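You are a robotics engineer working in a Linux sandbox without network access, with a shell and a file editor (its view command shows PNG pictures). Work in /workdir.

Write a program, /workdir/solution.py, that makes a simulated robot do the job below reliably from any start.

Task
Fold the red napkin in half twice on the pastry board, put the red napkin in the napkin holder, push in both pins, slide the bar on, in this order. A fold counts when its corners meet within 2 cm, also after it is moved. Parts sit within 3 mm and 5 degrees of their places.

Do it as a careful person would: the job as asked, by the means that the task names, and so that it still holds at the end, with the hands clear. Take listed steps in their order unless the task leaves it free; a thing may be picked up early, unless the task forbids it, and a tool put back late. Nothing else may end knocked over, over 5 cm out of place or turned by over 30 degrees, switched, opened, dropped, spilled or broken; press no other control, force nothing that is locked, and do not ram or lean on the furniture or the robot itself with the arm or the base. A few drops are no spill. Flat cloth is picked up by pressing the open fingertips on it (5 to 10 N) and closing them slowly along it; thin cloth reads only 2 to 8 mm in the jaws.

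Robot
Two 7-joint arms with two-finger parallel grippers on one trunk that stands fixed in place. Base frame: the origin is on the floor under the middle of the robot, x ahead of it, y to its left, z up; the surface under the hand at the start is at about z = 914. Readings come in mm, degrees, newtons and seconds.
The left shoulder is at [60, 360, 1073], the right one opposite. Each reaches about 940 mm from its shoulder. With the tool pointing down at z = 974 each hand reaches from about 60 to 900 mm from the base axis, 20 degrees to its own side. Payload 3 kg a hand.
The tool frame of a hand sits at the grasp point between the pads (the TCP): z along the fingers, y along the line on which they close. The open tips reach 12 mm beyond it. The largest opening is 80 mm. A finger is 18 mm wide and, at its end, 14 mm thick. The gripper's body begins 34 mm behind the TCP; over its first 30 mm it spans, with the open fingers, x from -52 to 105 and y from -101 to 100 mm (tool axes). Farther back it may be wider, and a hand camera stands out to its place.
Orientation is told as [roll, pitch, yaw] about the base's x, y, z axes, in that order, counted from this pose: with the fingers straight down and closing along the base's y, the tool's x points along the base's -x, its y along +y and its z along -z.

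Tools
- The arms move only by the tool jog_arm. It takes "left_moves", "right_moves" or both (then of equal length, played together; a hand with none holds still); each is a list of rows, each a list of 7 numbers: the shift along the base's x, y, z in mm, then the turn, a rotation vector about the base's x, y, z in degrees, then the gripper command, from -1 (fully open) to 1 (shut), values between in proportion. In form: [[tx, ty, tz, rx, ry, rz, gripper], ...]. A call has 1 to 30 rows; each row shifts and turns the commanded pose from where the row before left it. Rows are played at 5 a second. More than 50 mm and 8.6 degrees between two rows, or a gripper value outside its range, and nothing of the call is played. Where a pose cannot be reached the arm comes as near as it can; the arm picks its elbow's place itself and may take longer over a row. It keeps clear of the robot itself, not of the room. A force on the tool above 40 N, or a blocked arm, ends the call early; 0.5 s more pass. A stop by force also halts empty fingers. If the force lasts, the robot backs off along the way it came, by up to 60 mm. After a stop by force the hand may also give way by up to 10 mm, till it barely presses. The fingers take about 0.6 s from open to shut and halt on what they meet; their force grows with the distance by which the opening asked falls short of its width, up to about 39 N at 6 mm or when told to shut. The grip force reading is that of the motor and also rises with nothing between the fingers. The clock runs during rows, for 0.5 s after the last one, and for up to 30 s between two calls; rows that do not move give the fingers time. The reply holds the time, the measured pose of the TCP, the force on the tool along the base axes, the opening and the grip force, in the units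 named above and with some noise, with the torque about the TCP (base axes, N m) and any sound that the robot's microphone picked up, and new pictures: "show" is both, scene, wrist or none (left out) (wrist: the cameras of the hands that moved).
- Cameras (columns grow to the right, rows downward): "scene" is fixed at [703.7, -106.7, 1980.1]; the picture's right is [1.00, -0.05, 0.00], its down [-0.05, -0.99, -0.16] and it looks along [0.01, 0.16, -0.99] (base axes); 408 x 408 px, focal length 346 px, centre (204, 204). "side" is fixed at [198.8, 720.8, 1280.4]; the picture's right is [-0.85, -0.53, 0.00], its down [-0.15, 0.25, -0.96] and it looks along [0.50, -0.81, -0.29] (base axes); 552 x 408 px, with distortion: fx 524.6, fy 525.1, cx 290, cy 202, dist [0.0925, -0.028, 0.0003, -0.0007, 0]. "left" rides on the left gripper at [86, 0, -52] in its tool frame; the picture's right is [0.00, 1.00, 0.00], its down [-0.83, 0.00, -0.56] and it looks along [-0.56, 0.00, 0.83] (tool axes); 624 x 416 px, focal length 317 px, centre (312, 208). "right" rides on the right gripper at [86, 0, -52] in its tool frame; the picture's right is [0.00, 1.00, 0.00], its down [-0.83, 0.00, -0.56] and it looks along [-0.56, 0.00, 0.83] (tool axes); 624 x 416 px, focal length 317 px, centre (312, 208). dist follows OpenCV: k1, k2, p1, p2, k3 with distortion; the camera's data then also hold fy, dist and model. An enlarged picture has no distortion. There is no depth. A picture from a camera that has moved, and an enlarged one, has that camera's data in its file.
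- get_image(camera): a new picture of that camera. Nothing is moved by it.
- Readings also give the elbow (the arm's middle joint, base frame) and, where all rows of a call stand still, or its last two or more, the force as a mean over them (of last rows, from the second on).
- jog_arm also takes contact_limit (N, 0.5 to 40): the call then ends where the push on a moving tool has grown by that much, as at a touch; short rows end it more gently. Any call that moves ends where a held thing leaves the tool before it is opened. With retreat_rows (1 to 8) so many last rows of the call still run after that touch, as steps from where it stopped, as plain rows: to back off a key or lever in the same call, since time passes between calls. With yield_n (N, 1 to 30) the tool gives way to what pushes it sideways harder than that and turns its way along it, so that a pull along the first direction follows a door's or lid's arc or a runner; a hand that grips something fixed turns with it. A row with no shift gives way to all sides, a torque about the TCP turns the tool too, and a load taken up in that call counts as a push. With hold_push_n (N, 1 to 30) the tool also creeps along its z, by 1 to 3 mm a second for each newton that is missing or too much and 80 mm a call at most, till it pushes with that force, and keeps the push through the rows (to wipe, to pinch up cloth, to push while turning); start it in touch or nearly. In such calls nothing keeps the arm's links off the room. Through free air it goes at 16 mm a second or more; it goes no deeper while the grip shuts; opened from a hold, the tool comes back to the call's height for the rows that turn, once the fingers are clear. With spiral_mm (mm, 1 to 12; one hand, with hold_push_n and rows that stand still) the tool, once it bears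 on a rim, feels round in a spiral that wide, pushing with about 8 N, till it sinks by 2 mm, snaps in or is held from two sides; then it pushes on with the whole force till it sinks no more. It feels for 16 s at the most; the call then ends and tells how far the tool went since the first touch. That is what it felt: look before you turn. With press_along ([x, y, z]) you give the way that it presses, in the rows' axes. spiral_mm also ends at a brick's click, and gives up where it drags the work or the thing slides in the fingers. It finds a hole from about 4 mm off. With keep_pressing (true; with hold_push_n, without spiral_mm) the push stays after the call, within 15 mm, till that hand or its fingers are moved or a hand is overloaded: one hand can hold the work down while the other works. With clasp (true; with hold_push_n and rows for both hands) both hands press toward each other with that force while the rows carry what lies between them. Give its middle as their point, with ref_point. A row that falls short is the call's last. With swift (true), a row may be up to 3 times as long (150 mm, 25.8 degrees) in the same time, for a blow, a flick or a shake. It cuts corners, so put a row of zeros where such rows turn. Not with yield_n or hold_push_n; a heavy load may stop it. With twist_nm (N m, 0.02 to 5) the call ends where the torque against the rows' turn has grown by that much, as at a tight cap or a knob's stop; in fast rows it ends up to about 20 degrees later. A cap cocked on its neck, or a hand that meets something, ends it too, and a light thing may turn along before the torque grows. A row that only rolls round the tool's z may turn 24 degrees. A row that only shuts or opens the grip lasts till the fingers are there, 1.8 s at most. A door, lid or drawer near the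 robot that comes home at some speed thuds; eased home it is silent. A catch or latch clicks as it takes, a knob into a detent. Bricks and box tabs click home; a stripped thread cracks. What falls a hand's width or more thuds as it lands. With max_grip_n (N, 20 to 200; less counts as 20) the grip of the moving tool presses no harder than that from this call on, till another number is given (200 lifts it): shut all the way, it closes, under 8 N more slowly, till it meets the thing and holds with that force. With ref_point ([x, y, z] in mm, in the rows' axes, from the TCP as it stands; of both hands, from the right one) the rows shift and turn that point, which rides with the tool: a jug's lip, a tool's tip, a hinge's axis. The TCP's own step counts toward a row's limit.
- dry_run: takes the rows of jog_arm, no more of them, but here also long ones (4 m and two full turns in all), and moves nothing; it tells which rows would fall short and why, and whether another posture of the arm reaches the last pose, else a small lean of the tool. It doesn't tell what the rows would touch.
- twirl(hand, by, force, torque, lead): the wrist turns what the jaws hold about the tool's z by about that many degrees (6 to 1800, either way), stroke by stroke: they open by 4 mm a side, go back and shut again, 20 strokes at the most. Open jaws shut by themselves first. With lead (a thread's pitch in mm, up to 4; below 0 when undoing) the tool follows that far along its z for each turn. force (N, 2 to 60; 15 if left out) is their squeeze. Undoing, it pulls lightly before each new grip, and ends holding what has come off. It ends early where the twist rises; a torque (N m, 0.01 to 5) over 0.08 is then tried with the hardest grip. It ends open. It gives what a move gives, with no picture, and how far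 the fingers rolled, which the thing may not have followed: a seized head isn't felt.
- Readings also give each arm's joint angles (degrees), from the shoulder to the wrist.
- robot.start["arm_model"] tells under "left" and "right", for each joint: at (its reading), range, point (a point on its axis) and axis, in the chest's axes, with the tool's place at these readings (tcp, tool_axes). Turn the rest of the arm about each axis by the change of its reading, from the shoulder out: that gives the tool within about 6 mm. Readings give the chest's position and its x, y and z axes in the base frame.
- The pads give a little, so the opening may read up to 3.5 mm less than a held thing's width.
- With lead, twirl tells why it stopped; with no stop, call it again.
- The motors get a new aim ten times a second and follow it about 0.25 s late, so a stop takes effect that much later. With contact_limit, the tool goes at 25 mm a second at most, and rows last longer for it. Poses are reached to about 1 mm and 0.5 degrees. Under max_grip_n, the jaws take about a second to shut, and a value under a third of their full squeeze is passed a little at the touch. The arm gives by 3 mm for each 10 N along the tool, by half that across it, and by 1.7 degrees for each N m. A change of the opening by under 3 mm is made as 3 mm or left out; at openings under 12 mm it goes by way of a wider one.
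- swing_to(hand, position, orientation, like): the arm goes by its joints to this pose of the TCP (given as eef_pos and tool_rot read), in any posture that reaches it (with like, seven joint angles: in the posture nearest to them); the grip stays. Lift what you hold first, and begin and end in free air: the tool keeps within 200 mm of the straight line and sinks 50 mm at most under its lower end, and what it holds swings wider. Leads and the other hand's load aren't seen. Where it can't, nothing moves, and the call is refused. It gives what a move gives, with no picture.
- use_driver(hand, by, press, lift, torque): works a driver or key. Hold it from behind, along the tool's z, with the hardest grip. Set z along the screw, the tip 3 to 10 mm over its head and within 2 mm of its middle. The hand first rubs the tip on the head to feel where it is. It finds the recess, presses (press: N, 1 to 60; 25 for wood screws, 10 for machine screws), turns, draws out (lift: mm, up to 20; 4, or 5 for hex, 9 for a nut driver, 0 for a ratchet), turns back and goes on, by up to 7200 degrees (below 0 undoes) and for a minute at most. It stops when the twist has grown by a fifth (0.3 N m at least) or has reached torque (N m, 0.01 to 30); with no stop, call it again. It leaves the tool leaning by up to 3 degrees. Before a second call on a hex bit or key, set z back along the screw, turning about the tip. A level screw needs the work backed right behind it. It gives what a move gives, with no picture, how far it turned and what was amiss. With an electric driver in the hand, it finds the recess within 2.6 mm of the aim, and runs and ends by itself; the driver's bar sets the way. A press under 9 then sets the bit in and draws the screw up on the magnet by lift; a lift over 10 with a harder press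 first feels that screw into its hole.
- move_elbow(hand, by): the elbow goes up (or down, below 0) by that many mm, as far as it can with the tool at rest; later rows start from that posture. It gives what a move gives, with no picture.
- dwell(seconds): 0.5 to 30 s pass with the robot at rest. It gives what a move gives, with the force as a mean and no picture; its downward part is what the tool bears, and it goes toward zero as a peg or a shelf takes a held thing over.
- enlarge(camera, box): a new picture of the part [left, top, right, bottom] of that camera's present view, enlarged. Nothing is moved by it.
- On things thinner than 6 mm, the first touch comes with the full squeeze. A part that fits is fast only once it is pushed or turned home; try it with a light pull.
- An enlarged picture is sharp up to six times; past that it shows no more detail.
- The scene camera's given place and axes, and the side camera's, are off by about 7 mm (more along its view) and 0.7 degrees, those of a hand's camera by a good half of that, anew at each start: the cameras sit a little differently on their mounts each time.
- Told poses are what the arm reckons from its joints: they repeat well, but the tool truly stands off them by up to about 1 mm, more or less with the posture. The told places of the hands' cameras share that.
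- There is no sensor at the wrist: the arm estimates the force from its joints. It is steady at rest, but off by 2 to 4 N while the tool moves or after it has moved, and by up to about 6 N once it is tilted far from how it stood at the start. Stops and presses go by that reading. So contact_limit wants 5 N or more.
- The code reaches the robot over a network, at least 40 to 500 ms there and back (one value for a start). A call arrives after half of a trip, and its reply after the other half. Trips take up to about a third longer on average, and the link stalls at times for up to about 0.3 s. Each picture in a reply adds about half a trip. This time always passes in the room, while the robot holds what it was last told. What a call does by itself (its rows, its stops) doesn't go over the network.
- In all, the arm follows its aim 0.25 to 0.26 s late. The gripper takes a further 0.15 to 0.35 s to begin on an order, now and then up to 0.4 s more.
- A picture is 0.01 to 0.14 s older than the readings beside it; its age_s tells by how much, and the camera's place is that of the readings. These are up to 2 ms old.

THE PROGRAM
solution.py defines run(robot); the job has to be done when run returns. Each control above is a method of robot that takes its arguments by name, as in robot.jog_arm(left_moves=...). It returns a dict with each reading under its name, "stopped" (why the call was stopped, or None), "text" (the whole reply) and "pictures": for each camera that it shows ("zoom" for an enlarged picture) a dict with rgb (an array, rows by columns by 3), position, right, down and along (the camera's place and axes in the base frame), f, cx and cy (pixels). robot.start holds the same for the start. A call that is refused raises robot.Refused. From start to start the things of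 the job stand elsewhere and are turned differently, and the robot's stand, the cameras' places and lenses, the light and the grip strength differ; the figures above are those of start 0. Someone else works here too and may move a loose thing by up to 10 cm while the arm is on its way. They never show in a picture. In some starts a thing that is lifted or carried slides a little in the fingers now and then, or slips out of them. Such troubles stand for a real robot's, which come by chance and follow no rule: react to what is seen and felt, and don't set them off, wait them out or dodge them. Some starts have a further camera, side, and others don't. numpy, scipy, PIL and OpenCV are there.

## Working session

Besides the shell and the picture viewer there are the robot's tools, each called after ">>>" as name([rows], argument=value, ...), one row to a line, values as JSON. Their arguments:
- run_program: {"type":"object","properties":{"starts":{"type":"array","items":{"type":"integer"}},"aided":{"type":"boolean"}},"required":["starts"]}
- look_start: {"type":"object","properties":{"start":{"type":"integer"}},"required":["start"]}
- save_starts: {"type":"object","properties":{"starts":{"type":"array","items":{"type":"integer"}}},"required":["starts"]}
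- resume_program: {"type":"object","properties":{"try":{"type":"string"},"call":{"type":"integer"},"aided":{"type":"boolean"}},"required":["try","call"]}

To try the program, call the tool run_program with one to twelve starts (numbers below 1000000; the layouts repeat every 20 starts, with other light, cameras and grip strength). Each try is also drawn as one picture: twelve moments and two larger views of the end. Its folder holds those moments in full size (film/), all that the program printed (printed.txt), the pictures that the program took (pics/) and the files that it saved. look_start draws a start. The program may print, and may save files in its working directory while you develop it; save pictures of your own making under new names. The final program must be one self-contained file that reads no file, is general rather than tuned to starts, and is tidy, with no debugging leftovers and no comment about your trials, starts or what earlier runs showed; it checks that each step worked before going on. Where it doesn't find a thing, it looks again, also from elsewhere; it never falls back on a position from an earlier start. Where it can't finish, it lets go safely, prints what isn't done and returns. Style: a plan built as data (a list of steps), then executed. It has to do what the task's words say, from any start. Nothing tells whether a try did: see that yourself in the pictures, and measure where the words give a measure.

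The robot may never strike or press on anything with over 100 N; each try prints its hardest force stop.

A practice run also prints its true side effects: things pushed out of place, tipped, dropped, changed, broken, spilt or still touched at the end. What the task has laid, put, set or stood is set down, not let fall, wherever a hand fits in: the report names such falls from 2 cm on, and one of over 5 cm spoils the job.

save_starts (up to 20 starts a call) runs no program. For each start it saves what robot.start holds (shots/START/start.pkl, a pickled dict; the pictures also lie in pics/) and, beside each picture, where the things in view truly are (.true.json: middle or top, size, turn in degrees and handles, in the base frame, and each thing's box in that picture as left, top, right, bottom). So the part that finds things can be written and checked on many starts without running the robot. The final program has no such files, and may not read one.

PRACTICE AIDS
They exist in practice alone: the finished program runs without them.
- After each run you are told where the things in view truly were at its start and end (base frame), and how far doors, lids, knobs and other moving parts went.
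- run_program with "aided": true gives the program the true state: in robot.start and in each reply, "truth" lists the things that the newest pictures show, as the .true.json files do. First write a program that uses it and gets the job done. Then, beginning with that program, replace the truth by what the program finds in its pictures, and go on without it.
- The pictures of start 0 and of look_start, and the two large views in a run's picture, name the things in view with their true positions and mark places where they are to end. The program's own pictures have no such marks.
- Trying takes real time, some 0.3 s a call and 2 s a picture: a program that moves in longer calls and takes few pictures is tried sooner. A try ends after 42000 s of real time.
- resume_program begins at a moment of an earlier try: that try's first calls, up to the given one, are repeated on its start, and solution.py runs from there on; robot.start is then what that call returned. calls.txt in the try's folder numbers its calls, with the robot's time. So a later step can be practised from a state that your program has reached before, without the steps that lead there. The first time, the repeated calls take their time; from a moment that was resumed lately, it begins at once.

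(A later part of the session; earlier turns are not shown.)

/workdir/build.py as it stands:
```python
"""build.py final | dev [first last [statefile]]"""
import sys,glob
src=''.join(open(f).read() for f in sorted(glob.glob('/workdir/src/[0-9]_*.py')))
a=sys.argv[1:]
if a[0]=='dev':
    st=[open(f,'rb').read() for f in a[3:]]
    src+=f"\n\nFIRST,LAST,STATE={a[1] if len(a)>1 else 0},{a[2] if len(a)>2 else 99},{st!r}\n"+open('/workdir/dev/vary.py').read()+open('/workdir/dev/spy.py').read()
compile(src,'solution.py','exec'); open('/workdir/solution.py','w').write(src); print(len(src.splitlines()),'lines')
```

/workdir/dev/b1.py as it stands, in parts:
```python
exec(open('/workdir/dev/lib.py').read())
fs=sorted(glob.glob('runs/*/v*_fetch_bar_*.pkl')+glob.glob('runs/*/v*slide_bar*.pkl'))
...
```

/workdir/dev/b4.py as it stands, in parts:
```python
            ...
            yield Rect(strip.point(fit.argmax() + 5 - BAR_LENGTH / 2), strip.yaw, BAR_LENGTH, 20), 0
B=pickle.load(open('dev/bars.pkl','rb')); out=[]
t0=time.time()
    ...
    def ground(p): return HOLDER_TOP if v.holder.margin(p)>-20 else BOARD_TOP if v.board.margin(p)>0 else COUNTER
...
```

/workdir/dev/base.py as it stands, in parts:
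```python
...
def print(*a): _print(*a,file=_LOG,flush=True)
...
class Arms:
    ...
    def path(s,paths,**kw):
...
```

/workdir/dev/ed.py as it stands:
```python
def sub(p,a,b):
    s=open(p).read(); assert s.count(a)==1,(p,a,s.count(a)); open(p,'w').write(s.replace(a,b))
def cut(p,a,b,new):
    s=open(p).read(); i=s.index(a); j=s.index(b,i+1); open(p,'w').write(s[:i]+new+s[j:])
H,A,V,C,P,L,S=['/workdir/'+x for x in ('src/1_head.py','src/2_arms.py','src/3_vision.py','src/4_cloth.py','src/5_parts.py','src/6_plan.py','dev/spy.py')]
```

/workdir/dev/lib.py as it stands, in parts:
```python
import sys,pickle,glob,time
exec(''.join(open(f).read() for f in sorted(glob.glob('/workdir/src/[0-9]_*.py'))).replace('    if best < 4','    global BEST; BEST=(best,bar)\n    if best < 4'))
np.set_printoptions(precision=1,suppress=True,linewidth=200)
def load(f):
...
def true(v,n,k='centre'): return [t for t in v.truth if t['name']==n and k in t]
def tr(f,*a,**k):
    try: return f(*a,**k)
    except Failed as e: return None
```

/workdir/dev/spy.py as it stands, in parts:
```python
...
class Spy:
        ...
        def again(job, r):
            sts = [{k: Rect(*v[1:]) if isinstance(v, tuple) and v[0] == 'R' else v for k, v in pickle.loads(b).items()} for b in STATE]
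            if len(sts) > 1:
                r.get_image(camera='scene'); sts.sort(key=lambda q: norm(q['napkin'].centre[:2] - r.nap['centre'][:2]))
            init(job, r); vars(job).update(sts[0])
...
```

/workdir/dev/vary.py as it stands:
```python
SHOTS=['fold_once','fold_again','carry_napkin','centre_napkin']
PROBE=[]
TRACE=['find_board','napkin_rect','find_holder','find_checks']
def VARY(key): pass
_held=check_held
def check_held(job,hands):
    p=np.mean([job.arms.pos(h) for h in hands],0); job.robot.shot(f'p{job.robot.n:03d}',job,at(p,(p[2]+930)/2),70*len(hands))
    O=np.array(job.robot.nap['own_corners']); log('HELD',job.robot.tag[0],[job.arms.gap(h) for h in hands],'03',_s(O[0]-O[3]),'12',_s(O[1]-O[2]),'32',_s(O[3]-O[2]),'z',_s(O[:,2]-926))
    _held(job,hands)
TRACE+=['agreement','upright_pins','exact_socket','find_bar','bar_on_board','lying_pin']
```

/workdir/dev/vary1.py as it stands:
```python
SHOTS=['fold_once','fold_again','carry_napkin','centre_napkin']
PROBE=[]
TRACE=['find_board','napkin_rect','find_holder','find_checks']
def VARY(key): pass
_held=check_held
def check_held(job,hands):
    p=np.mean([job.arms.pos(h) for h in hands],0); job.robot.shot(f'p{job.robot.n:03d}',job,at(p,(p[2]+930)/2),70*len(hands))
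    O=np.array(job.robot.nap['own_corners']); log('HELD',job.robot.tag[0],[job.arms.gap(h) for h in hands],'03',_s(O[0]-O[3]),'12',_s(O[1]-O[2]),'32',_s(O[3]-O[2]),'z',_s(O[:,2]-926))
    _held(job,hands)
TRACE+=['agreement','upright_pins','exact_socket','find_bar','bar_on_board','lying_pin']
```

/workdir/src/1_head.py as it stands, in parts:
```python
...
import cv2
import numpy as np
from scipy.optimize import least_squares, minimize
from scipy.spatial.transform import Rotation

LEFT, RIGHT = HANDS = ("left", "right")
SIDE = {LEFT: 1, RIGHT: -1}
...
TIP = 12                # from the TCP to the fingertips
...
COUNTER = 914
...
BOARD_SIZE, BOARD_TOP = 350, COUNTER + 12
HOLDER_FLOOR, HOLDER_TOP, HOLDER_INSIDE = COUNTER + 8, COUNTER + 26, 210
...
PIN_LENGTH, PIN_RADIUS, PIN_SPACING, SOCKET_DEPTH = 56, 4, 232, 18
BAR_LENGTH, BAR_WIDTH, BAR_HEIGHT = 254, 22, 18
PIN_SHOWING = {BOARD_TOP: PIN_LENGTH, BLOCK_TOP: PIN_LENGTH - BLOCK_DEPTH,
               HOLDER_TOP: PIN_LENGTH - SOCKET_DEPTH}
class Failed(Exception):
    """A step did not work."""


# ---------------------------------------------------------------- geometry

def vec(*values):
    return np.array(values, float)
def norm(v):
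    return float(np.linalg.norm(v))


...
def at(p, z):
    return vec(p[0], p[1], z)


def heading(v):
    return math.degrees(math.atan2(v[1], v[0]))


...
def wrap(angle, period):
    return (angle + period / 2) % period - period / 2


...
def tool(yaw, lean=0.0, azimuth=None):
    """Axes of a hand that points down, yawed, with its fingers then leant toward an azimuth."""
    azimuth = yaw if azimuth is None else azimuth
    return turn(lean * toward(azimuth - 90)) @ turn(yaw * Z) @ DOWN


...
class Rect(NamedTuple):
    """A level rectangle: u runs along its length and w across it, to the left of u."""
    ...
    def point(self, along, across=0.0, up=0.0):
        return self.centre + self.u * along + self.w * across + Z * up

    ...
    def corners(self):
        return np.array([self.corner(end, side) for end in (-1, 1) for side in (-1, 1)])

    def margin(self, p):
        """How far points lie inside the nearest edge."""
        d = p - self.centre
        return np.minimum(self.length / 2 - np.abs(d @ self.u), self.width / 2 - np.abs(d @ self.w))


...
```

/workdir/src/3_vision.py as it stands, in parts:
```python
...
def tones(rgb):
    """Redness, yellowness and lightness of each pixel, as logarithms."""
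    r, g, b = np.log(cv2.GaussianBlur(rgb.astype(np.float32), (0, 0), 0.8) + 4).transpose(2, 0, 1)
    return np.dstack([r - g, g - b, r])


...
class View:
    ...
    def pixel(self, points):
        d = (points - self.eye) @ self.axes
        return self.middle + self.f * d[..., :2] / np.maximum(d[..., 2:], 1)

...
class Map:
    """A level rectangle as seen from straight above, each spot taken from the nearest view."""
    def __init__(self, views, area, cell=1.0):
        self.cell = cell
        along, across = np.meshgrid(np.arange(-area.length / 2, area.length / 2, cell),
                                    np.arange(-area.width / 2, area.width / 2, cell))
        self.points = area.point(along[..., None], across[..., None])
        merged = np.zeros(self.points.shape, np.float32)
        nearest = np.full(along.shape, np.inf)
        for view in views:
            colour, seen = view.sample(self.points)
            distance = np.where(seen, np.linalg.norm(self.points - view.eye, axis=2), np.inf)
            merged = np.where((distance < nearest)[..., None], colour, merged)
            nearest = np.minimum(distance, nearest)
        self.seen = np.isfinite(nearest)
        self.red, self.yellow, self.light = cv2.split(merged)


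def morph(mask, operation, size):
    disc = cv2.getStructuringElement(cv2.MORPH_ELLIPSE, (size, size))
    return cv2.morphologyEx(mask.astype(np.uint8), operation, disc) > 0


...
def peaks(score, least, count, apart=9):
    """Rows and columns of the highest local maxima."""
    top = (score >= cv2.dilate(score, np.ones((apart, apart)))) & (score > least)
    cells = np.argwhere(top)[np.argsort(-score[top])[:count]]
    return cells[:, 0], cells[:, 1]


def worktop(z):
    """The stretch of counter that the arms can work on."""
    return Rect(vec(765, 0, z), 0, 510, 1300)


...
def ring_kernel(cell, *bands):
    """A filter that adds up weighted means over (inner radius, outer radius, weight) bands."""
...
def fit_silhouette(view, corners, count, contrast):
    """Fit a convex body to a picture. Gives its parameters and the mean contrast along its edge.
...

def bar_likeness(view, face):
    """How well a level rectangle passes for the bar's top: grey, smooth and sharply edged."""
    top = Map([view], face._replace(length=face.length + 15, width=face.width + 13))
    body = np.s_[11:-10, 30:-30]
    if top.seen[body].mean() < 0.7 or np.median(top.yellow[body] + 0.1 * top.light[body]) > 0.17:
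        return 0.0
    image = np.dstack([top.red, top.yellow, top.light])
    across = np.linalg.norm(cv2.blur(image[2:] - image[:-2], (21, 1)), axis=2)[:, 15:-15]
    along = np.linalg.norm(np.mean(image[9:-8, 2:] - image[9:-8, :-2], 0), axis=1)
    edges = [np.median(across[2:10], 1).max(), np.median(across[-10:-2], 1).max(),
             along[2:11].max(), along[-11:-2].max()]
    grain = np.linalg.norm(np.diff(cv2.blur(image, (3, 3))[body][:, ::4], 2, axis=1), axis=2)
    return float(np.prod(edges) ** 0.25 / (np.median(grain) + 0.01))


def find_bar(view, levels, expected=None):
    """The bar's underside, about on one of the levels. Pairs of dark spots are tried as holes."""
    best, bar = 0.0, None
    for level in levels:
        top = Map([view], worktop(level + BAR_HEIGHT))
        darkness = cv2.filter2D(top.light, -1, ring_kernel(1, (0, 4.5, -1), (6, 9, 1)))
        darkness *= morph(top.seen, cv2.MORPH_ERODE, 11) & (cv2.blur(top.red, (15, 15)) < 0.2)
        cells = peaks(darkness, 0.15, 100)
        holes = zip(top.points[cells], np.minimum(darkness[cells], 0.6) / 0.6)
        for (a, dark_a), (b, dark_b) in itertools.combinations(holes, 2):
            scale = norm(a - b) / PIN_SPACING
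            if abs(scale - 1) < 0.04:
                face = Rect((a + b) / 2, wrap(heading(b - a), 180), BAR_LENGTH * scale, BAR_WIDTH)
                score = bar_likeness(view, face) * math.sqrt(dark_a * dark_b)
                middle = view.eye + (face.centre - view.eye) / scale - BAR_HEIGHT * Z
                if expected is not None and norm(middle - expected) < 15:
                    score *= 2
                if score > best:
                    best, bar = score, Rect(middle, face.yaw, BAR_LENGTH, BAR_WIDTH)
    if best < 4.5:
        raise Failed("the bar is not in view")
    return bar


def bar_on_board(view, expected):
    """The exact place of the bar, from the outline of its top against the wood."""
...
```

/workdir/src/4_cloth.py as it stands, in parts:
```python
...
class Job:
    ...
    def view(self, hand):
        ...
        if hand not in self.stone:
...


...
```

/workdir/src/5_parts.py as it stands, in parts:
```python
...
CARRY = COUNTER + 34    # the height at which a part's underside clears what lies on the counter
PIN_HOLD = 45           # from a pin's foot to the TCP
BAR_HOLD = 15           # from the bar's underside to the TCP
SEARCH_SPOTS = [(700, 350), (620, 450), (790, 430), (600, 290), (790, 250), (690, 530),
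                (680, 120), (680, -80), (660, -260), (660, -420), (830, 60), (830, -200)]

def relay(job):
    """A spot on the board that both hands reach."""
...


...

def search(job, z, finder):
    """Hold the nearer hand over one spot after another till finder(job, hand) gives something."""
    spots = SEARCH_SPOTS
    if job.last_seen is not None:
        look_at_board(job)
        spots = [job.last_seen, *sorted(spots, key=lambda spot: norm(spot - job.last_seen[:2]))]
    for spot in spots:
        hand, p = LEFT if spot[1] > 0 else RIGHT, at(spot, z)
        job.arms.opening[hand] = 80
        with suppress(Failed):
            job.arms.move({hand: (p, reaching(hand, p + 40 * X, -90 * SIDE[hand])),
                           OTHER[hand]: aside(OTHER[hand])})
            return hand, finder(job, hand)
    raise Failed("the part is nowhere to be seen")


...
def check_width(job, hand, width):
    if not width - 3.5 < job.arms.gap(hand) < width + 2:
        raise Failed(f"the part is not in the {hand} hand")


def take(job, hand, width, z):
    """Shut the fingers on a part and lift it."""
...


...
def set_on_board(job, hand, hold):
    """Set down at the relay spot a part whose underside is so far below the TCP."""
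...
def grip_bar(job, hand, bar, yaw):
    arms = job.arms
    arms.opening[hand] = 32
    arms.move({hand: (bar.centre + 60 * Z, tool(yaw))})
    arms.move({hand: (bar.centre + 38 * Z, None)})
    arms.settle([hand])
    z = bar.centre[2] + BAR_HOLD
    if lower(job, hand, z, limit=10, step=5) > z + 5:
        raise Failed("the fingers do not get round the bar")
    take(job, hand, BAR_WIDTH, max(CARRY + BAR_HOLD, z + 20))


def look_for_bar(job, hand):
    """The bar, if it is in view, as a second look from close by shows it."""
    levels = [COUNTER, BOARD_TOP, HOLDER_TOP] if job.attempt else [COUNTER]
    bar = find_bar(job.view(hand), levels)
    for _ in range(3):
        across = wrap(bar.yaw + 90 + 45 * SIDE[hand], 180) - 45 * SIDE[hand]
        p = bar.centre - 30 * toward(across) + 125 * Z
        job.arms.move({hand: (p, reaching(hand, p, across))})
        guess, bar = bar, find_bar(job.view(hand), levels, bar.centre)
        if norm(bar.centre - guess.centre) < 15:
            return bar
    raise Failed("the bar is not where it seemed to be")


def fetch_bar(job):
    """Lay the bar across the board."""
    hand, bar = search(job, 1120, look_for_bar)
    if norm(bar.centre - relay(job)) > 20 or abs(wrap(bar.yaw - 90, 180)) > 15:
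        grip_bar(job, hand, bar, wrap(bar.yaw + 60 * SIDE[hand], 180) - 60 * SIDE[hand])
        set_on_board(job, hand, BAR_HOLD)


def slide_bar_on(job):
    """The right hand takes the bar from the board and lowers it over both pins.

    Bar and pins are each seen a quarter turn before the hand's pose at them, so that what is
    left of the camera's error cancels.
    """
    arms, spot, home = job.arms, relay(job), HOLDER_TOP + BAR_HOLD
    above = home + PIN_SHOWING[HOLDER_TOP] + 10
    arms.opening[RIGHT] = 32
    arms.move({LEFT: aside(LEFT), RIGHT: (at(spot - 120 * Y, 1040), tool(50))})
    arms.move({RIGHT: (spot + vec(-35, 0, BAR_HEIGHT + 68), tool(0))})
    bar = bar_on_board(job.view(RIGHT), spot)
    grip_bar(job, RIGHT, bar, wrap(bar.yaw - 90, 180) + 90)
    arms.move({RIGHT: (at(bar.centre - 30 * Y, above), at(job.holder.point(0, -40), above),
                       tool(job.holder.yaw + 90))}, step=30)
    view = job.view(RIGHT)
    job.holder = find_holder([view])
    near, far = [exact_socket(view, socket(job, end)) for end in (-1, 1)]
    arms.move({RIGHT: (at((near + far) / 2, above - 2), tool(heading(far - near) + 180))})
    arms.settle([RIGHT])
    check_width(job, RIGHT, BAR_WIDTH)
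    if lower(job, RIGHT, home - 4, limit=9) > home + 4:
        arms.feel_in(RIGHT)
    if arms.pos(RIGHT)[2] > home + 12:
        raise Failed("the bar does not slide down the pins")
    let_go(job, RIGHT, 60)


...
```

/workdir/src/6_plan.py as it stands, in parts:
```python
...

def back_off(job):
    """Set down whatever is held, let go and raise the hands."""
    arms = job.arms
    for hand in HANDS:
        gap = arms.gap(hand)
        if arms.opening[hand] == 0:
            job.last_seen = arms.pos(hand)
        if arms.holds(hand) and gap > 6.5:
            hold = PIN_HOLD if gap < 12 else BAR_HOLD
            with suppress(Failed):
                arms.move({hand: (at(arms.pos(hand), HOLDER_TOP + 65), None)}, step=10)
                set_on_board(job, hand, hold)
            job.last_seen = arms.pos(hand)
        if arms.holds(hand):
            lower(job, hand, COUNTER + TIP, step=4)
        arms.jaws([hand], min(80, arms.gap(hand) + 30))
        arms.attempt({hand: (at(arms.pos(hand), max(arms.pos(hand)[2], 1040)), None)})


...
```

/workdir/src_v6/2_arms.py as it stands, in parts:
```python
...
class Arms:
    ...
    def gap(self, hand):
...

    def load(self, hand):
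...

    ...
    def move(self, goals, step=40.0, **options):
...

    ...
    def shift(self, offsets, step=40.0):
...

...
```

```bash
cd /workdir && cat > dev/b5.py <<'EOF'
import pickle,numpy as np,cv2
R=[];names=[]
for k in (0,1):
    for f,vis,tilt,cs in pickle.load(open(f'/tmp/c{k}.pkl','rb')):
        names.append((f[5:-4].replace('_fetch_bar','').replace('_start','/').replace('_slide_bar_on','S'),vis,tilt))
        for image,seen,dark,err,mid,yaw in cs:
            image=image.astype(np.float32); body=np.s_[11:-10,30:-30]
            across=np.linalg.norm(cv2.blur(image[2:]-image[:-2],(21,1)),axis=2)[:,15:-15]
            along=np.linalg.norm(np.mean(image[9:-8,2:]-image[9:-8,:-2],0),axis=1)
            grain=np.linalg.norm(np.diff(cv2.blur(image,(3,3))[body][:,::4],2,axis=1),axis=2)
            good=0 if err is None else 1 if err[0]<10 and err[1]<5 and err[2]<3 else .5 if err[0]<25 and err[1]<9 and err[2]<5 else .25 if err[0]<60 and err[1]<30 and err[2]<8 else 0
            R.append([len(names)-1,good,dark,np.median(across[2:10],1).max(),np.median(across[-10:-2],1).max(),np.percentile(across[2:10],20,axis=1).max(),np.percentile(across[-10:-2],20,axis=1).max(),along[2:11].max(),along[-11:-2].max(),np.median(grain),np.mean(grain),along[30:-30].max(),*np.median(image[body],(0,1)),seen.mean(),np.median(across[12:-12],1).max(),*mid,yaw])
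pickle.dump((names,np.array(R)),open('/tmp/R.pkl','wb'))
EOF
python3 dev/b5.py; cat > dev/b6.py <<'EOF'
import pickle,numpy as np
np.set_printoptions(precision=2,suppress=True,linewidth=220)
names,R=pickle.load(open('/tmp/R.pkl','rb'))
n,good,dark,m1,m2,q1,q2,e1,e2,gmed,gmean,inner,red,yel,light,seen,rib,x,y,z,yaw=R.T
def ev(label,s,show=0):
    T=[];F=[];bad=0
    for i,(f,vis,tilt) in enumerate(names):
        k=n==i
        if not k.any(): continue
        t=np.where(k&(good>=.5),s,0); fa=np.where(k&(good<.5),s,0)
        if vis>.97: T.append((t.max(),fa.max(),f,t.argmax())); bad+=fa.max()>t.max()
        g=np.where(k&(good==0),s,0); F.append((g.max(),f,g.argmax()))
    T.sort(); F.sort(reverse=True)
    print(label,'true',np.array([t[0] for t in T[:8]]),'false',np.array([t[0] for t in F[:8]]),'wrong',bad,'ratio',np.sort([t[0]/(t[1]+1e-6) for t in T])[:8])
    if show:
        for t in T[:show]: print(' T',t[2],round(t[0],1),round(t[1],1),R[t[3],1:])
        for t in F[:show]: print(' F',t[1],round(t[0],1),R[t[2],1:])
        for t in T:
            if t[1]>t[0]*.8 or '046' in t[2]: print(' W',t[2],round(t[0],1),round(t[1],1),R[t[3],1:3])
col=(yel+.1*light<.17)
if __name__=='__main__':
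    best=[np.where((n==i)&(good==1),(m1*m2*e1*e2)**.25/(gmed+.01),0).argmax() for i in range(len(names)) if names[i][1]>.97]
    print(np.percentile(R[best][:,2:17],[0,3,10,50,90,97,100],axis=0))
    ev('old',col*dark*(m1*m2*e1*e2)**.25/(gmed+.01))
    c=col*(red<.12); d=np.maximum(dark,.5)
    for cap in (.15,.3,9):
        M=lambda v:np.minimum(v,cap)
        ev(f'cap{cap} med',c*d*(M(q1)*M(q2)*M(e1)*M(e2))**.25/(gmed+.01))
        ev(f'cap{cap} mean',c*d*(M(q1)*M(q2)*M(e1)*M(e2))**.25/(gmean+.01))
        ev(f'cap{cap} inner',c*d*(M(q1)*M(q2)*M(e1)*M(e2))**.25/(inner+.01))
        ev(f'cap{cap} both',c*d*(M(q1)*M(q2)*M(e1)*M(e2))**.25/(inner/3+gmed+.01))
EOF
python3 dev/b6.py
```

```text
[[ 0.    0.07  0.08  0.04  0.05  0.06  0.06  0.    0.    0.01 -0.08 -0.17 -0.84  0.93  0.  ]
 [ 0.    0.08  0.1   0.05  0.05  0.1   0.08  0.01  0.01  0.01 -0.07 -0.16 -0.82  0.96  0.01]
 [ 0.    0.1   0.14  0.06  0.06  0.13  0.14  0.01  0.01  0.01 -0.06 -0.14 -0.73  0.99  0.01]
 [ 0.    0.23  0.31  0.2   0.23  0.29  0.33  0.02  0.02  0.03 -0.02 -0.07 -0.31  1.    0.01]
 [ 1.    0.59  0.8   0.38  0.68  0.66  0.55  0.03  0.03  0.06  0.04  0.09  0.17  1.    0.02]
 [ 1.    0.62  0.91  0.51  0.85  1.42  0.64  0.04  0.04  0.08  0.04  0.1   0.35  1.    0.03]
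 [ 1.    1.69  1.27  1.27  1.09  1.99  0.91  0.05  0.05  0.09  0.04  0.1   0.46  1.    0.03]]
old true [0.   0.   0.   0.   0.   0.   0.   1.05] false [4.58 3.19 3.17 3.15 3.13 3.   2.96 2.95] wrong 9 ratio [0.  0.  0.  0.  0.  0.  0.  0.8]
cap0.15 med true [1.83 2.27 2.42 2.52 2.53 2.63 2.64 2.67] false [3.79 1.52 1.52 1.26 1.26 1.25 1.24 1.18] wrong 0 ratio [2.2  2.23 2.36 2.42 2.44 2.55 2.74 2.98]
cap0.15 mean true [1.74 2.17 2.29 2.31 2.39 2.46 2.49 2.51] false [1.26 1.19 1.14 1.12 1.04 0.9  0.88 0.88] wrong 0 ratio [2.48 2.57 2.67 3.2  3.28 3.39 3.47 3.51]
cap0.15 inner true [0.85 1.45 1.49 1.56 1.62 1.64 1.66 1.67] false [0.77 0.76 0.72 0.71 0.71 0.69 0.69 0.68] wrong 0 ratio [1.99 2.05 2.27 2.44 2.47 2.62 2.73 2.94]
cap0.15 both true [1.43 1.53 1.77 1.8  1.81 1.85 1.87 1.87] false [0.87 0.85 0.84 0.83 0.8  0.75 0.69 0.68] wrong 0 ratio [2.18 2.76 2.85 2.89 2.9  3.06 3.09 3.15]
cap0.3 med true [2.01 2.88 2.88 3.04 3.13 3.15 3.17 3.19] false [5.34 2.02 1.99 1.57 1.55 1.51 1.5  1.49] wrong 0 ratio [2.28 2.48 2.8  2.8  2.86 2.9  2.93 3.02]
cap0.3 mean true [1.92 2.64 2.8  2.88 2.92 2.97 2.98 3.  ] false [1.73 1.68 1.38 1.35 1.33 1.22 1.17 1.17] wrong 0 ratio [2.66 2.94 3.03 3.11 3.17 3.47 3.56 3.73]
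cap0.3 inner true [1.15 1.72 1.86 1.89 1.93 2.1  2.11 2.26] false [0.86 0.85 0.85 0.83 0.83 0.82 0.82 0.81] wrong 0 ratio [2.06 2.25 2.7  2.76 2.77 2.94 3.02 3.04]
cap0.3 both true [1.58 2.08 2.11 2.15 2.16 2.24 2.33 2.37] false [1.15 1.15 1.02 1.   0.94 0.91 0.9  0.86] wrong 0 ratio [2.26 3.09 3.21 3.22 3.23 3.28 3.35 3.38]
cap9 med true [2.01 2.88 2.88 3.1  3.15 3.28 3.29 3.36] false [5.88 2.66 2.22 2.17 2.16 2.07 2.02 1.88] wrong 0 ratio [2.03 2.15 2.15 2.2  2.27 2.37 2.6  2.62]
cap9 mean true [1.92 2.64 2.8  2.94 2.98 3.05 3.07 3.12] false [2.31 1.86 1.65 1.56 1.48 1.42 1.39 1.36] wrong 0 ratio [2.32 2.39 2.42 2.43 2.6  3.03 3.12 3.16]
cap9 inner true [1.38 1.78 1.89 1.95 2.03 2.1  2.11 2.26] false [1.25 1.11 1.04 0.95 0.94 0.91 0.89 0.88] wrong 0 ratio [1.92 2.04 2.06 2.09 2.22 2.75 2.8  2.8 ]
cap9 both true [1.58 2.16 2.18 2.25 2.29 2.33 2.45 2.48] false [1.54 1.25 1.23 1.18 1.08 1.06 1.06 1.06] wrong 0 ratio [2.15 2.26 2.47 2.75 2.82 2.87 2.91 3.05]
```

```bash
cd /workdir && cat > dev/b7.py <<'EOF'
import sys; sys.path.insert(0,'dev')
from b6 import *
c=(yel<.2)*(red<.12)*(seen>.85); M=lambda v:np.minimum(v,.3)
E=(M(q1)*M(q2)*M(e1)*M(e2))**.25
ev('edge only',c*(dark==0)*E/(inner/3+gmed+.01))
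ev('edge only rib',c*(dark==0)*E/(inner/3+rib+.01))
ev('edge only rib g',c*(dark==0)*E/(inner/3+rib/2+gmean/2+.01))
ev('all rib',c*E/(inner/3+rib+.01))
ev('all rib dark',c*np.maximum(dark,.5)*E/(inner/3+rib+.01),4)
ev('all rib dark.6',c*np.maximum(dark,.65)*E/(inner/3+rib+.01))
s=c*(dark==0)*E/(inner/3+rib+.01)
B={o[0][5:-4].replace('_fetch_bar','').replace('_start','/').replace('_slide_bar_on','S'):o for o in pickle.load(open('dev/bars.pkl','rb'))}
for lab,s in (('edge',s),('both',c*np.maximum(dark,.5)*E/(inner/3+rib+.01))):
    er=[]
    for i,(f,vis,tilt) in enumerate(names):
        if vis>.97:
            k=np.where(n==i,s,0).argmax(); T=B[f][1]; a=np.radians(T[1]); d=np.array([x[k],y[k]])-T[0][:2]
            er.append([abs(d@[np.cos(a),np.sin(a)]),abs(d@[-np.sin(a),np.cos(a)]),abs((yaw[k]-T[1]+90)%180-90)])
    print(lab,np.percentile(er,[50,90,97,100],axis=0).T)
EOF
python3 dev/b7.py
```

```text
edge only true [1.87 2.02 2.38 2.44 2.53 2.53 2.6  2.63] false [2.31 1.89 1.82 1.79 1.73 1.72 1.59 1.59] wrong 0 ratio [1.32 1.52 1.86 1.92 2.14 2.17 2.2  2.22]
edge only rib true [1.11 2.25 2.33 2.46 2.7  2.84 2.93 2.96] false [2.67 1.97 1.9  1.86 1.83 1.79 1.76 1.76] wrong 1 ratio [0.73 1.94 2.25 2.62 2.68 2.84 2.98 2.98]
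edge only rib g true [1.38 2.09 2.37 2.38 2.46 2.69 2.7  2.78] false [2.36 1.78 1.77 1.76 1.75 1.46 1.42 1.41] wrong 0 ratio [1.21 2.32 2.34 2.43 2.65 3.09 3.36 3.38]
all rib true [1.76 2.4  2.46 2.51 2.7  2.84 2.93 2.96] false [2.67 1.97 1.9  1.86 1.83 1.79 1.76 1.76] wrong 0 ratio [1.16 1.94 2.25 2.62 2.84 2.86 2.93 2.98]
all rib dark true [1.53 2.16 2.25 2.3  2.4  2.51 2.51 2.75] false [1.34 1.01 0.98 0.95 0.93 0.91 0.9  0.88] wrong 0 ratio [2.01 2.84 2.98 3.15 3.29 3.76 3.88 3.9 ]
 T 015/25/v267_r 1.5 0.8 [  1.     0.87   0.08   0.12   0.05   0.06   0.11   0.22   0.03   0.03   0.03  -0.07  -0.17  -0.44   1.     0.03 721.6  310.38 912.86   7.46]
 T 046/71/v129_r 2.2 0.7 [  1.     0.     0.27   0.79   0.22   0.62   0.17   0.09   0.01   0.02   0.07  -0.05  -0.13  -0.     0.99   0.01 660.47   7.72 926.   -87.51]
 T 041/48/v158_l 2.3 0.6 [  1.     1.     0.09   0.21   0.06   0.08   0.06   0.36   0.02   0.02   0.04  -0.01  -0.06  -0.4    1.     0.02 708.61 316.3  912.33   3.75]
 T 046/71/v089_l 2.3 0.7 [  1.     1.     0.14   0.19   0.09   0.07   0.26   0.07   0.03   0.03   0.04  -0.01  -0.07  -0.37   1.     0.02 726.28 318.15 911.29   6.26]
 F 046/71/v135_r 1.3 [   0.      0.      0.27    0.31    0.18    0.22    0.96    0.11    0.04    0.04    0.1     0.     -0.      0.03    1.      0.03  673.22 -195.88  940.      0.16]
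 F 041/67/v156_l 1.0 [  0.     0.91   0.02   0.02   0.01   0.01   0.3    0.25   0.04   0.05   0.06   0.01   0.02  -0.33   1.     0.02 693.85 339.36 908.52  28.15]
 F 046/71/v133_l 1.0 [   0.      0.      0.43    0.09    0.39    0.04    1.02    0.1     0.05    0.06    0.07    0.01    0.02   -0.13    0.99    0.04  673.82 -128.6   926.     -0.46]
 F 046/71/v126_l 0.9 [   0.      0.      0.04    0.15    0.02    0.07    0.35    0.25    0.03    0.03    0.05    0.04    0.08   -0.88    0.91    0.02  829.44 -256.01  914.     89.94]
 W 046/71/v129_r 2.2 0.7 [1. 0.]
 W 046/71/v089_l 2.3 0.7 [1. 1.]
 W 046/71/v095_l 2.4 0.4 [1. 1.]
 W 046/71/v131_r 3.6 0.6 [1. 0.]
 W 046/71/v091_l 3.7 0.8 [1. 1.]
 W 046/71/v163_l 3.8 0.9 [1. 0.]
 W 046/71/v135_r 3.8 1.3 [1. 0.]
 W 046/71/v126_l 3.9 0.9 [1. 0.]
 W 046/71/v133_l 3.9 1.0 [1. 0.]
 W 046/71/v127_r 4.2 0.9 [1. 0.]
 W 046/71/v143_l 4.3 0.5 [1. 0.]
 W 046/71/v164_r 4.4 0.9 [1. 0.]
 W 046/71/v093_l 5.5 0.7 [1. 1.]
 W 046/71/v109S_r 5.8 0.5 [1. 1.]
all rib dark.6 true [1.53 2.25 2.3  2.4  2.51 2.51 2.75 2.78] false [1.74 1.28 1.23 1.21 1.19 1.17 1.14 1.14] wrong 0 ratio [1.54 2.53 2.84 2.98 3.15 3.4  3.51 3.76]
edge [[  1.88   3.72   6.65 226.19]
 [  1.41   2.53   3.14 376.5 ]
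 [  0.16   0.54   0.81  82.96]]
both [[0.54 1.72 6.62 9.15]
 [0.54 1.52 2.   2.82]
 [0.22 0.5  0.74 1.  ]]
```

```bash
cd /workdir && rm /tmp/c?.pkl; cat > /tmp/e2.py <<'EOF'
exec(open('dev/ed.py').read())
sub(H,'''    """A step did not work."""
''','''    """A step did not work."""


class Lost(Failed):
    """A thing is nowhere to be seen, so that there is no use in trying again."""
''')
s=open(V).read(); s=s[:s.index('def bar_likeness')]+'''def bar_likeness(view, face):
    """How well a level rectangle passes for the bar's top: grey, smooth and sharply edged."""
    top = Map([view], face._replace(length=face.length + 15, width=face.width + 13))
    red, yellow, _ = np.median(top.tones[11:-10, 30:-30], (0, 1))
    if top.seen.mean() < 0.85 or red > 0.12 or yellow > 0.2:
        return 0.0
    across = np.linalg.norm(cv2.blur(top.tones[2:] - top.tones[:-2], (21, 1)), axis=2)[:, 15:-15]
    sides = np.percentile(across, 20, axis=1)
    ends = steps_along(top.tones[9:-8])
    edges = [sides[2:10].max(), sides[-10:-2].max(), ends[2:11].max(), ends[-11:-2].max()]
    marks = ends[30:-30].max() / 3 + np.median(across[12:-12], 1).max()
    return float(np.prod(np.minimum(edges, 0.3)) ** 0.25 / (marks + 0.01))


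def steps_along(strip):
    """How much a strip's tones change at each place along it."""
    profile = strip.mean(0)
    return np.linalg.norm(profile[2:] - profile[:-2], axis=1)


def faces_by_holes(top):
    """Places for the bar's top that have a dark spot at each hole, and how dark these are."""
    darkness = cv2.filter2D(top.light, -1, ring_kernel(1, (0, 4.5, -1), (6, 9, 1)))
    darkness *= morph(top.seen, cv2.MORPH_ERODE, 11) & (cv2.blur(top.red, (15, 15)) < 0.2)
    cells = peaks(darkness, 0.2, 50)
    holes = zip(top.points[cells], np.clip(darkness[cells] / 0.6, 0.5, 1))
    for (a, dark_a), (b, dark_b) in itertools.combinations(holes, 2):
        scale = norm(a - b) / PIN_SPACING
        if abs(scale - 1) < 0.04:
            face = Rect((a + b) / 2, wrap(heading(b - a), 180), BAR_LENGTH * scale, BAR_WIDTH)
            yield face, math.sqrt(dark_a * dark_b)


def faces_by_edges(view, top):
    """Places for the bar's top beside long straight edges; on its side it shows no holes."""
    grey = np.uint8(np.clip(160 + 100 * (top.light - 2 * top.yellow), 0, 255))
    lines = cv2.createLineSegmentDetector().detect(grey)[0]
    for line in [] if lines is None else lines.reshape(-1, 2, 2):
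        a, b = [top.points[0, 0] + at(cell, 0) for cell in line]
        edge = Rect((a + b) / 2, wrap(heading(b - a), 180), norm(b - a))
        for side in (-10, 10) if edge.length > 70 else ():
            strip = Rect(edge.point(0, side), edge.yaw, 2 * BAR_LENGTH, 12)
            spans = sliding_window_view(steps_along(Map([view], strip).tones), BAR_LENGTH + 9)
            ends = np.minimum(spans[:, :9].max(1), spans[:, -9:].max(1))
            along = np.argmax(ends / (spans[:, 25:-25].max(1) + 0.01)) + 5 - BAR_LENGTH / 2
            yield Rect(strip.point(along), strip.yaw, BAR_LENGTH, 20), 0.5


def find_bar(view, ground, expected=None):
    """The bar's underside. ground(point) tells the height of what it would lie on there."""
    best, bar = 1.45, None
    for level in (COUNTER, BOARD_TOP, HOLDER_TOP):
        top = Map([view], worktop(level + BAR_HEIGHT))
        for face, weight in [*faces_by_holes(top), *faces_by_edges(view, top)]:
            middle = view.eye + (face.centre - view.eye) * BAR_LENGTH / face.length - BAR_HEIGHT * Z
            if abs(middle[2] - ground(middle)) < 11:
                as_expected = expected is not None and norm(middle - expected) < 15
                score = bar_likeness(view, face) * weight * (1.5 if as_expected else 1)
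                if score > best:
                    best, bar = score, Rect(middle, face.yaw, BAR_LENGTH, BAR_WIDTH)
    if bar is None:
        raise Failed("the bar is not in view")
    return bar


def bar_on_board(view, expected):
    """The exact place of the bar, from the outline of its top against the wood."""
    rough = find_bar(view, lambda p: BOARD_TOP, expected)
    middle = view.point(view.pixel(rough.centre + BAR_HEIGHT * Z), BOARD_TOP + BAR_HEIGHT)

    def face(p):
        return rough._replace(centre=middle + at(p, 0), yaw=rough.yaw + p[2] / 2)

    p, _ = fit_silhouette(view, lambda p: face(p).corners(), 3, any_contrast)
    return face(p)._replace(centre=at(face(p).centre, BOARD_TOP))


'''; open(V,'w').write(s)
sub(V,'''        self.red, self.yellow, self.light = cv2.split(merged)
''','''        self.tones = merged
        self.red, self.yellow, self.light = cv2.split(merged)
''')
sub(H,'''import numpy as np
''','''import numpy as np
from numpy.lib.stride_tricks import sliding_window_view
''')
sub(P,'''def search(job, z, finder):
    """Hold the nearer hand over one spot after another till finder(job, hand) gives something."""
''','''def ground(job, p):
    """About how high a thing lies at a point."""
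    if job.holder.margin(p) > -20:
        return (HOLDER_FLOOR + HOLDER_TOP) / 2
    return BOARD_TOP if job.board.margin(p) > 0 else COUNTER


def search(job, height, finder):
    """Hold the nearer hand over one spot after another till finder(job, hand) gives something."""
''')
sub(P,'''    for spot in spots:
''','''    for z, spot in itertools.product((height, height - 35), spots):
''')
sub(P,'raise Failed("the part is nowhere to be seen")','raise Lost("the part is nowhere to be seen")')
sub(P,'if not width - 3.5 < job.arms.gap(hand) < width + 2:','if abs(job.arms.gap(hand) - width) > 3.5:')
sub(P,'take(job, hand, BAR_WIDTH, max(','take(job, hand, BAR_MEAN, max(')
sub(P,'''BAR_HOLD = 15           # from the bar's underside to the TCP
''','''BAR_HOLD = 15           # from the bar's underside to the TCP
BAR_MEAN = (BAR_WIDTH + BAR_HEIGHT) / 2     # a bar that reads narrower lies on its side
''')
sub(P,'''    levels = [COUNTER, BOARD_TOP, HOLDER_TOP] if job.attempt else [COUNTER]
    bar = find_bar(job.view(hand), levels)
''','''    bar = find_bar(job.view(hand), partial(ground, job))
''')
sub(P,'find_bar(job.view(hand), levels, bar.centre)','find_bar(job.view(hand), partial(ground, job), bar.centre)')
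cut(P,'def fetch_bar(job):','def slide_bar_on','''def tip_bar_over(job, hand):
    """With one fingertip, roll a bar that lies on its side at the relay spot onto its face."""
    arms, opening = job.arms, 70
    touch = Rect(relay(job), job.board.yaw).point((opening - BAR_HEIGHT) / 2, 0, TIP)
    way = [touch + on * job.board.u + up * Z for on, up in [(-5, 40), (-5, 10), (9, 24), (22, 24)]]
    arms.opening[hand] = opening
    arms.move({hand: (way[0], None)})
    arms.move({hand: (*way[1:], None)}, step=4)
    arms.shift({hand: 40 * Z})


def fetch_bar(job):
    """Lay the bar across the board, with its holes upright."""
    for _ in range(4):
        hand, bar = search(job, 1120, look_for_bar)
        grip_bar(job, hand, bar, wrap(bar.yaw + 60 * SIDE[hand], 180) - 60 * SIDE[hand])
        flat = job.arms.gap(hand) > BAR_MEAN
        set_on_board(job, hand, BAR_HOLD)
        if flat:
            return
        tip_bar_over(job, hand)
    raise Failed("the bar stays on its side")


''')
sub(P,'''    arms.move({RIGHT: (at(bar.centre - 30 * Y, above), at(job.holder.point(0, -40), above),
                       tool(job.holder.yaw + 90))}, step=30)
''','''    way = [(190, arms.aim[RIGHT][0][2]), (140, above), (-40, above)]
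    arms.move({RIGHT: (*[at(job.holder.point(0, y), z) for y, z in way],
                       tool(job.holder.yaw + 90))}, step=30)
''')
sub(L,'''            back_off(job)
    return False''','''            back_off(job)
            if isinstance(trouble, Lost):
                break
    return False''')
s=open('dev/lib.py').read().replace("""'    if best < 4','    global BEST; BEST=(best,bar)\\n    if best < 4'""","""'    if bar is None','    global BEST; BEST=(best,bar)\\n    if bar is None'"""); open('dev/lib.py','w').write(s)
EOF
python3 /tmp/e2.py; head -2 dev/lib.py | tail -1 | cut -c90-; cat > dev/b8.py <<'EOF'
exec(open('/workdir/dev/lib.py').read())
for f in sorted(glob.glob('runs/*/v*_bar_is_on_*.pkl')):
    v=load(f); t=true(v,'weight bar'); h=v.holder
    print(v.name[:7], round(bar_likeness(v,Rect(at(h.centre,958),h.yaw,254,22)),1), t[0]['centre'] if t else '',end=' | ')
print()
for f,T,vis,tilt in pickle.load(open('dev/bars.pkl','rb'))[::4]:
    v=load(f); T=T and Rect(*T); t0=time.time(); r=tr(find_bar,v,partial(ground,v))
    print(v.name[:7],f'{vis:.1f} s{BEST[0]:.1f}',r and T and (r.centre-T.centre+18*Z),f'{time.time()-t0:.1f}s',end=' | ')
EOF
python3 dev/b8.py; grep -n 'def take' -A6 src/5_parts.py
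```

```text
e('    if bar is None','    global BEST; BEST=(best,bar)\n    if bar is None'))
22/v237 0.0 [701.0, 310.0, 923.0] | 22/v271 10.3 [691.0, -302.0, 949.0] | 25/v244 0.0 [722.0, 313.0, 923.0] | 25/v264 0.0 [722.0, 310.0, 923.0] | 25/v304 9.4 [688.0, -302.0, 949.0] | 26/v239 0.0 [669.0, 257.0, 923.0] | 26/v277 8.9 [689.0, -352.0, 949.0] | 28/v243 0.0 [708.0, 317.0, 923.0] | 28/v257 0.0 [797.0, 343.0, 923.0] | 28/v297 0.0 [694.0, 5.0, 935.0] | 28/v329 0.0 [694.0, 4.0, 935.0] | 28/v361 0.0 [693.0, 5.0, 935.0] | 28/v393 0.0 [694.0, 6.0, 935.0] | 28/v425 0.0 [695.0, 4.0, 935.0] | 33/v151 0.0 [701.0, 270.0, 923.0] | 33/v185 10.3 [689.0, -349.0, 949.0] | 40/v157 0.0 [666.0, 314.0, 923.0] | 40/v193 9.5 [691.0, -300.0, 949.0] | 42/v152 0.0 [701.0, 310.0, 923.0] | 42/v186 11.0 [692.0, -298.0, 949.0] | 46/v327 0.0 [669.0, 257.0, 923.0] | 46/v363 7.1 [690.0, -352.0, 949.0] | 48/v154 0.0 [708.0, 317.0, 923.0] | 48/v186 12.3 [691.0, -301.0, 949.0] | 52/v159 0.0 [778.0, 369.0, 923.0] | 52/v198 10.9 [690.0, -299.0, 949.0] | 56/v155 0.0 [672.0, 322.0, 923.0] | 56/v191 9.5 [690.0, -300.0, 949.0] | 60/v154 0.2 [666.0, 314.0, 923.0] | 60/v190 11.3 [690.0, -301.0, 949.0] | 62/v161 0.0 [701.0, 310.0, 923.0] | 62/v197 11.1 [689.0, -302.0, 949.0] | 67/v154 0.0 [572.0, 313.0, 923.0] | 67/v187 9.0 [689.0, -351.0, 949.0] | 71/v087 0.1 [727.0, 319.0, 923.0] | 71/v124 0.1 [658.0, 1.0, 937.0] | 71/v161 0.1 [658.0, 1.0, 937.0] | 71/v198 0.1 [658.0, 1.0, 937.0] | 71/v235 0.1 [658.0, 1.0, 937.0] | 71/v272 0.1 [658.0, 1.0, 937.0] | 71/v309 0.1 [658.0, 1.0, 937.0] | 71/v346 0.1 [658.0, 1.0, 937.0] | 71/v383 0.1 [658.0, 1.0, 937.0] | 71/v420 0.1 [658.0, 1.0, 937.0] | 71/v457 0.1 [658.0, 1.0, 937.0] | 71/v494 0.1 [658.0, 1.0, 937.0] | 71/v531 0.1 [658.0, 1.0, 937.0] | 
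22/v239 1.0 s3.2 [-1.   1.4 -1.2] 1.1s | 25/v246 1.0 s3.1 [ 0.1 -0.6 -1.2] 0.9s | 25/v266 0.0 s1.4 None 1.0s | 25/v287 1.0 s5.3 [-1.2 -0.   0.2] 0.9s | 26/v259 1.0 s6.1 [ 0.2  0.  -2.2] 0.8s | 28/v259 1.0 s2.9 [-0.3  0.3 -1.8] 1.1s | 28/v299 1.0 s7.7 [ 0.1 -0.  -2.3] 1.4s | 28/v306 1.0 s9.7 [-0.5 -0.4 -2. ] 0.8s | 28/v332 1.0 s8.2 [-0.5 -0.2 -1.9] 0.9s | 28/v341 1.0 s7.1 [-0.5 -0.6 -1.4] 0.7s | 28/v366 0.8 s1.4 None 1.3s | 28/v381 0.3 s1.4 None 1.0s | 28/v400 1.0 s8.2 [ 0.1  0.7 -0.9] 1.1s | 33/v153 1.0 s4.8 [-1.   0.2 -1.2] 0.9s | 40/v159 1.0 s3.0 [ 0.7  0.6 -1.8] 1.2s | 42/v154 1.0 s2.8 [ 1.  -0.6 -1.2] 1.1s | 46/v329 1.0 s4.5 [-1.6 -0.3 -0.5] 0.8s | 48/v156 1.0 s2.8 [ 0.6 -1.2 -2.5] 1.0s | 52/v161 0.8 s1.4 None 0.8s | 52/v181 1.0 s4.6 [-1.2  1.   1.2] 0.8s | 56/v172 1.0 s4.1 [-0.1 -0.   0.1] 0.8s | 60/v174 1.0 s3.2 [-0.1  0.   0.1] 0.8s | 62/v181 1.0 s6.5 [-0.5 -0.  -1. ] 1.0s | 67/v172 1.0 s5.3 [-0.2 -0.5  0.7] 1.0s | 71/v093 1.0 s5.5 [ 0.3 -1.7 -2.7] 1.0s | 71/v127 1.0 s4.2 [-1.6  6.6 -4. ] 1.1s | 71/v135 1.0 s3.8 [-2.5  9.  -4. ] 1.2s | 71/v143 1.0 s4.3 [-0.   0.7 -4. ] 1.1s | 71/v151 0.5 s1.4 None 0.8s | 71/v164 1.0 s4.4 [-2.   6.6 -4. ] 1.0s | 66:def take(job, hand, width, z):
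67-    """Shut the fingers on a part and lift it."""
68-    job.arms.jaws([hand], 0)
69-    check_width(job, hand, width)
70-    job.arms.move({hand: (at(job.arms.aim[hand][0], z), None)}, step=12)
71-
72-
```

```bash
cd /workdir && cat > /tmp/e3.py <<'EOF'
exec(open('dev/ed.py').read())
sub(P,'''    take(job, hand, BAR_MEAN, max(CARRY + BAR_HOLD, z + 20))
''','''    by_the_pins = job.holder.margin(bar.centre) > -60
    take(job, hand, BAR_MEAN, BAR_HOLD + (OVER_PINS if by_the_pins else CARRY))
''')
sub(P,'''PIN_HOLD = 45 ''','''OVER_PINS = HOLDER_TOP + PIN_SHOWING[HOLDER_TOP] + 10
PIN_HOLD = 45 ''')
sub(P,'''    arms, spot, home = job.arms, relay(job), HOLDER_TOP + BAR_HOLD
    above = home + PIN_SHOWING[HOLDER_TOP] + 10
''','''    arms, spot, home, above = job.arms, relay(job), HOLDER_TOP + BAR_HOLD, OVER_PINS + BAR_HOLD
''')
sub(L,'HOLDER_TOP + 65','OVER_PINS + BAR_HOLD')
EOF
python3 /tmp/e3.py; head -3 runs/046_start71/calls.txt; grep -n ' 439.1 s' runs/046_start71/calls.txt; ls runs/046_start71/state_12*; (cat dev/vary1.py; echo "
def seen(job): job.last_seen=job.last_seen if job.attempt else vec(635,-43,1003)
TEST=[Step('b',[seen,fetch_bar,slide_bar_on],bar_is_on,tries=3)]") > dev/vary.py; python3 build.py dev 0 9 runs/046_start71/state_122.pkl
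```

```text
1 2.5 s jog_arm
2 2.9 s get_image
3 3.4 s get_image
271:271 439.1 s jog_arm
runs/046_start71/state_122.pkl
runs/046_start71/state_124.pkl
1415 lines
```

>>> resume_program(try="046_start71", call=271, aided=true)

```text
start 71: the program ran to its end; ended at 507 s after 41 calls; force stops 1, the hardest at 40 N; side effects: none; picture: runs/047_start71/film.png
truly, at the start (base frame, mm): red napkin middle [728.0, 9.0, 928.0], its own corners [[563.0, 133.0, 927.0], [596.0, -146.0, 927.0], [892.0, -120.0, 927.0], [858.0, 172.0, 927.0]], 98% lying open; pastry board top [736.0, 25.0, 926.0], turned -88.0 degrees; napkin holder top [690.0, -300.0, 922.0], turned 0.0 degrees; weight bar middle [727.0, 319.0, 923.0], turned 6.0 degrees; brass pin middle [599.0, 405.0, 946.0], turned -109.0 degrees; brass pin middle [647.0, 388.0, 946.0], turned -109.0 degrees; pin block middle [623.0, 396.0, 924.0], turned -19.0 degrees; bottle stopper middle [661.0, 253.0, 924.0], turned -174.0 degrees; pastry board middle [736.0, 25.0, 920.0], turned -88.0 degrees; napkin holder middle [690.0, -300.0, 927.0], turned 0.0 degrees
truly, at the end (base frame, mm): red napkin middle [690.0, -293.0, 924.0], its own corners [[755.0, -217.0, 925.0], [755.0, -218.0, 924.0], [760.0, -221.0, 923.0], [759.0, -219.0, 925.0]], 26% lying open; pastry board top [748.0, 23.0, 926.0], turned -90.0 degrees; napkin holder top [690.0, -300.0, 922.0], turned 0.0 degrees; weight bar middle [689.0, -301.0, 949.0], turned 0.0 degrees; brass pin middle [599.0, -121.0, 930.0], turned 15.0 degrees; brass pin middle [806.0, -300.0, 950.0], turned -105.0 degrees; napkin holder middle [690.0, -300.0, 927.0], turned 0.0 degrees; pin block middle [621.0, 397.0, 924.0], turned -19.0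 degrees; bottle stopper middle [661.0, 253.0, 924.0], turned -174.0 degrees; cutlery drawer middle [736.0, -255.0, 786.0], slid to 0.0 (shut 0.0, open 380.0); towel drawer middle [737.0, 172.0, 787.0], slid to 0.0 (shut 0.0, open 380.0); pastry board middle [748.0, 23.0, 920.0], turned -90.0 degrees; wrap drawer middle [740.0, 527.0, 789.0], slid to 0.0 (shut 0.0, open 380.0); tea towel middle [960.0, 501.0, 917.0], its own corners [[793.0, 615.0, 915.0], [795.0, 611.0, 917.0], [802.0, 612.0, 918.0], [807.0, 612.0, 920.0]], 27% lying open
truly, parts that move: cutlery drawer slides from 0 (shut) to 380 (open) mm: 0 at the start, 0 to 0 on the way, 0 at the end; towel drawer slides from 0 (shut) to 380 (open) mm: 0 at the start, 0 to 0 on the way, 0 at the end; wrap drawer slides from 0 (shut) to 380 (open) mm: 0 at the start, 0 to 0 on the way, 0 at the end
Done.
```

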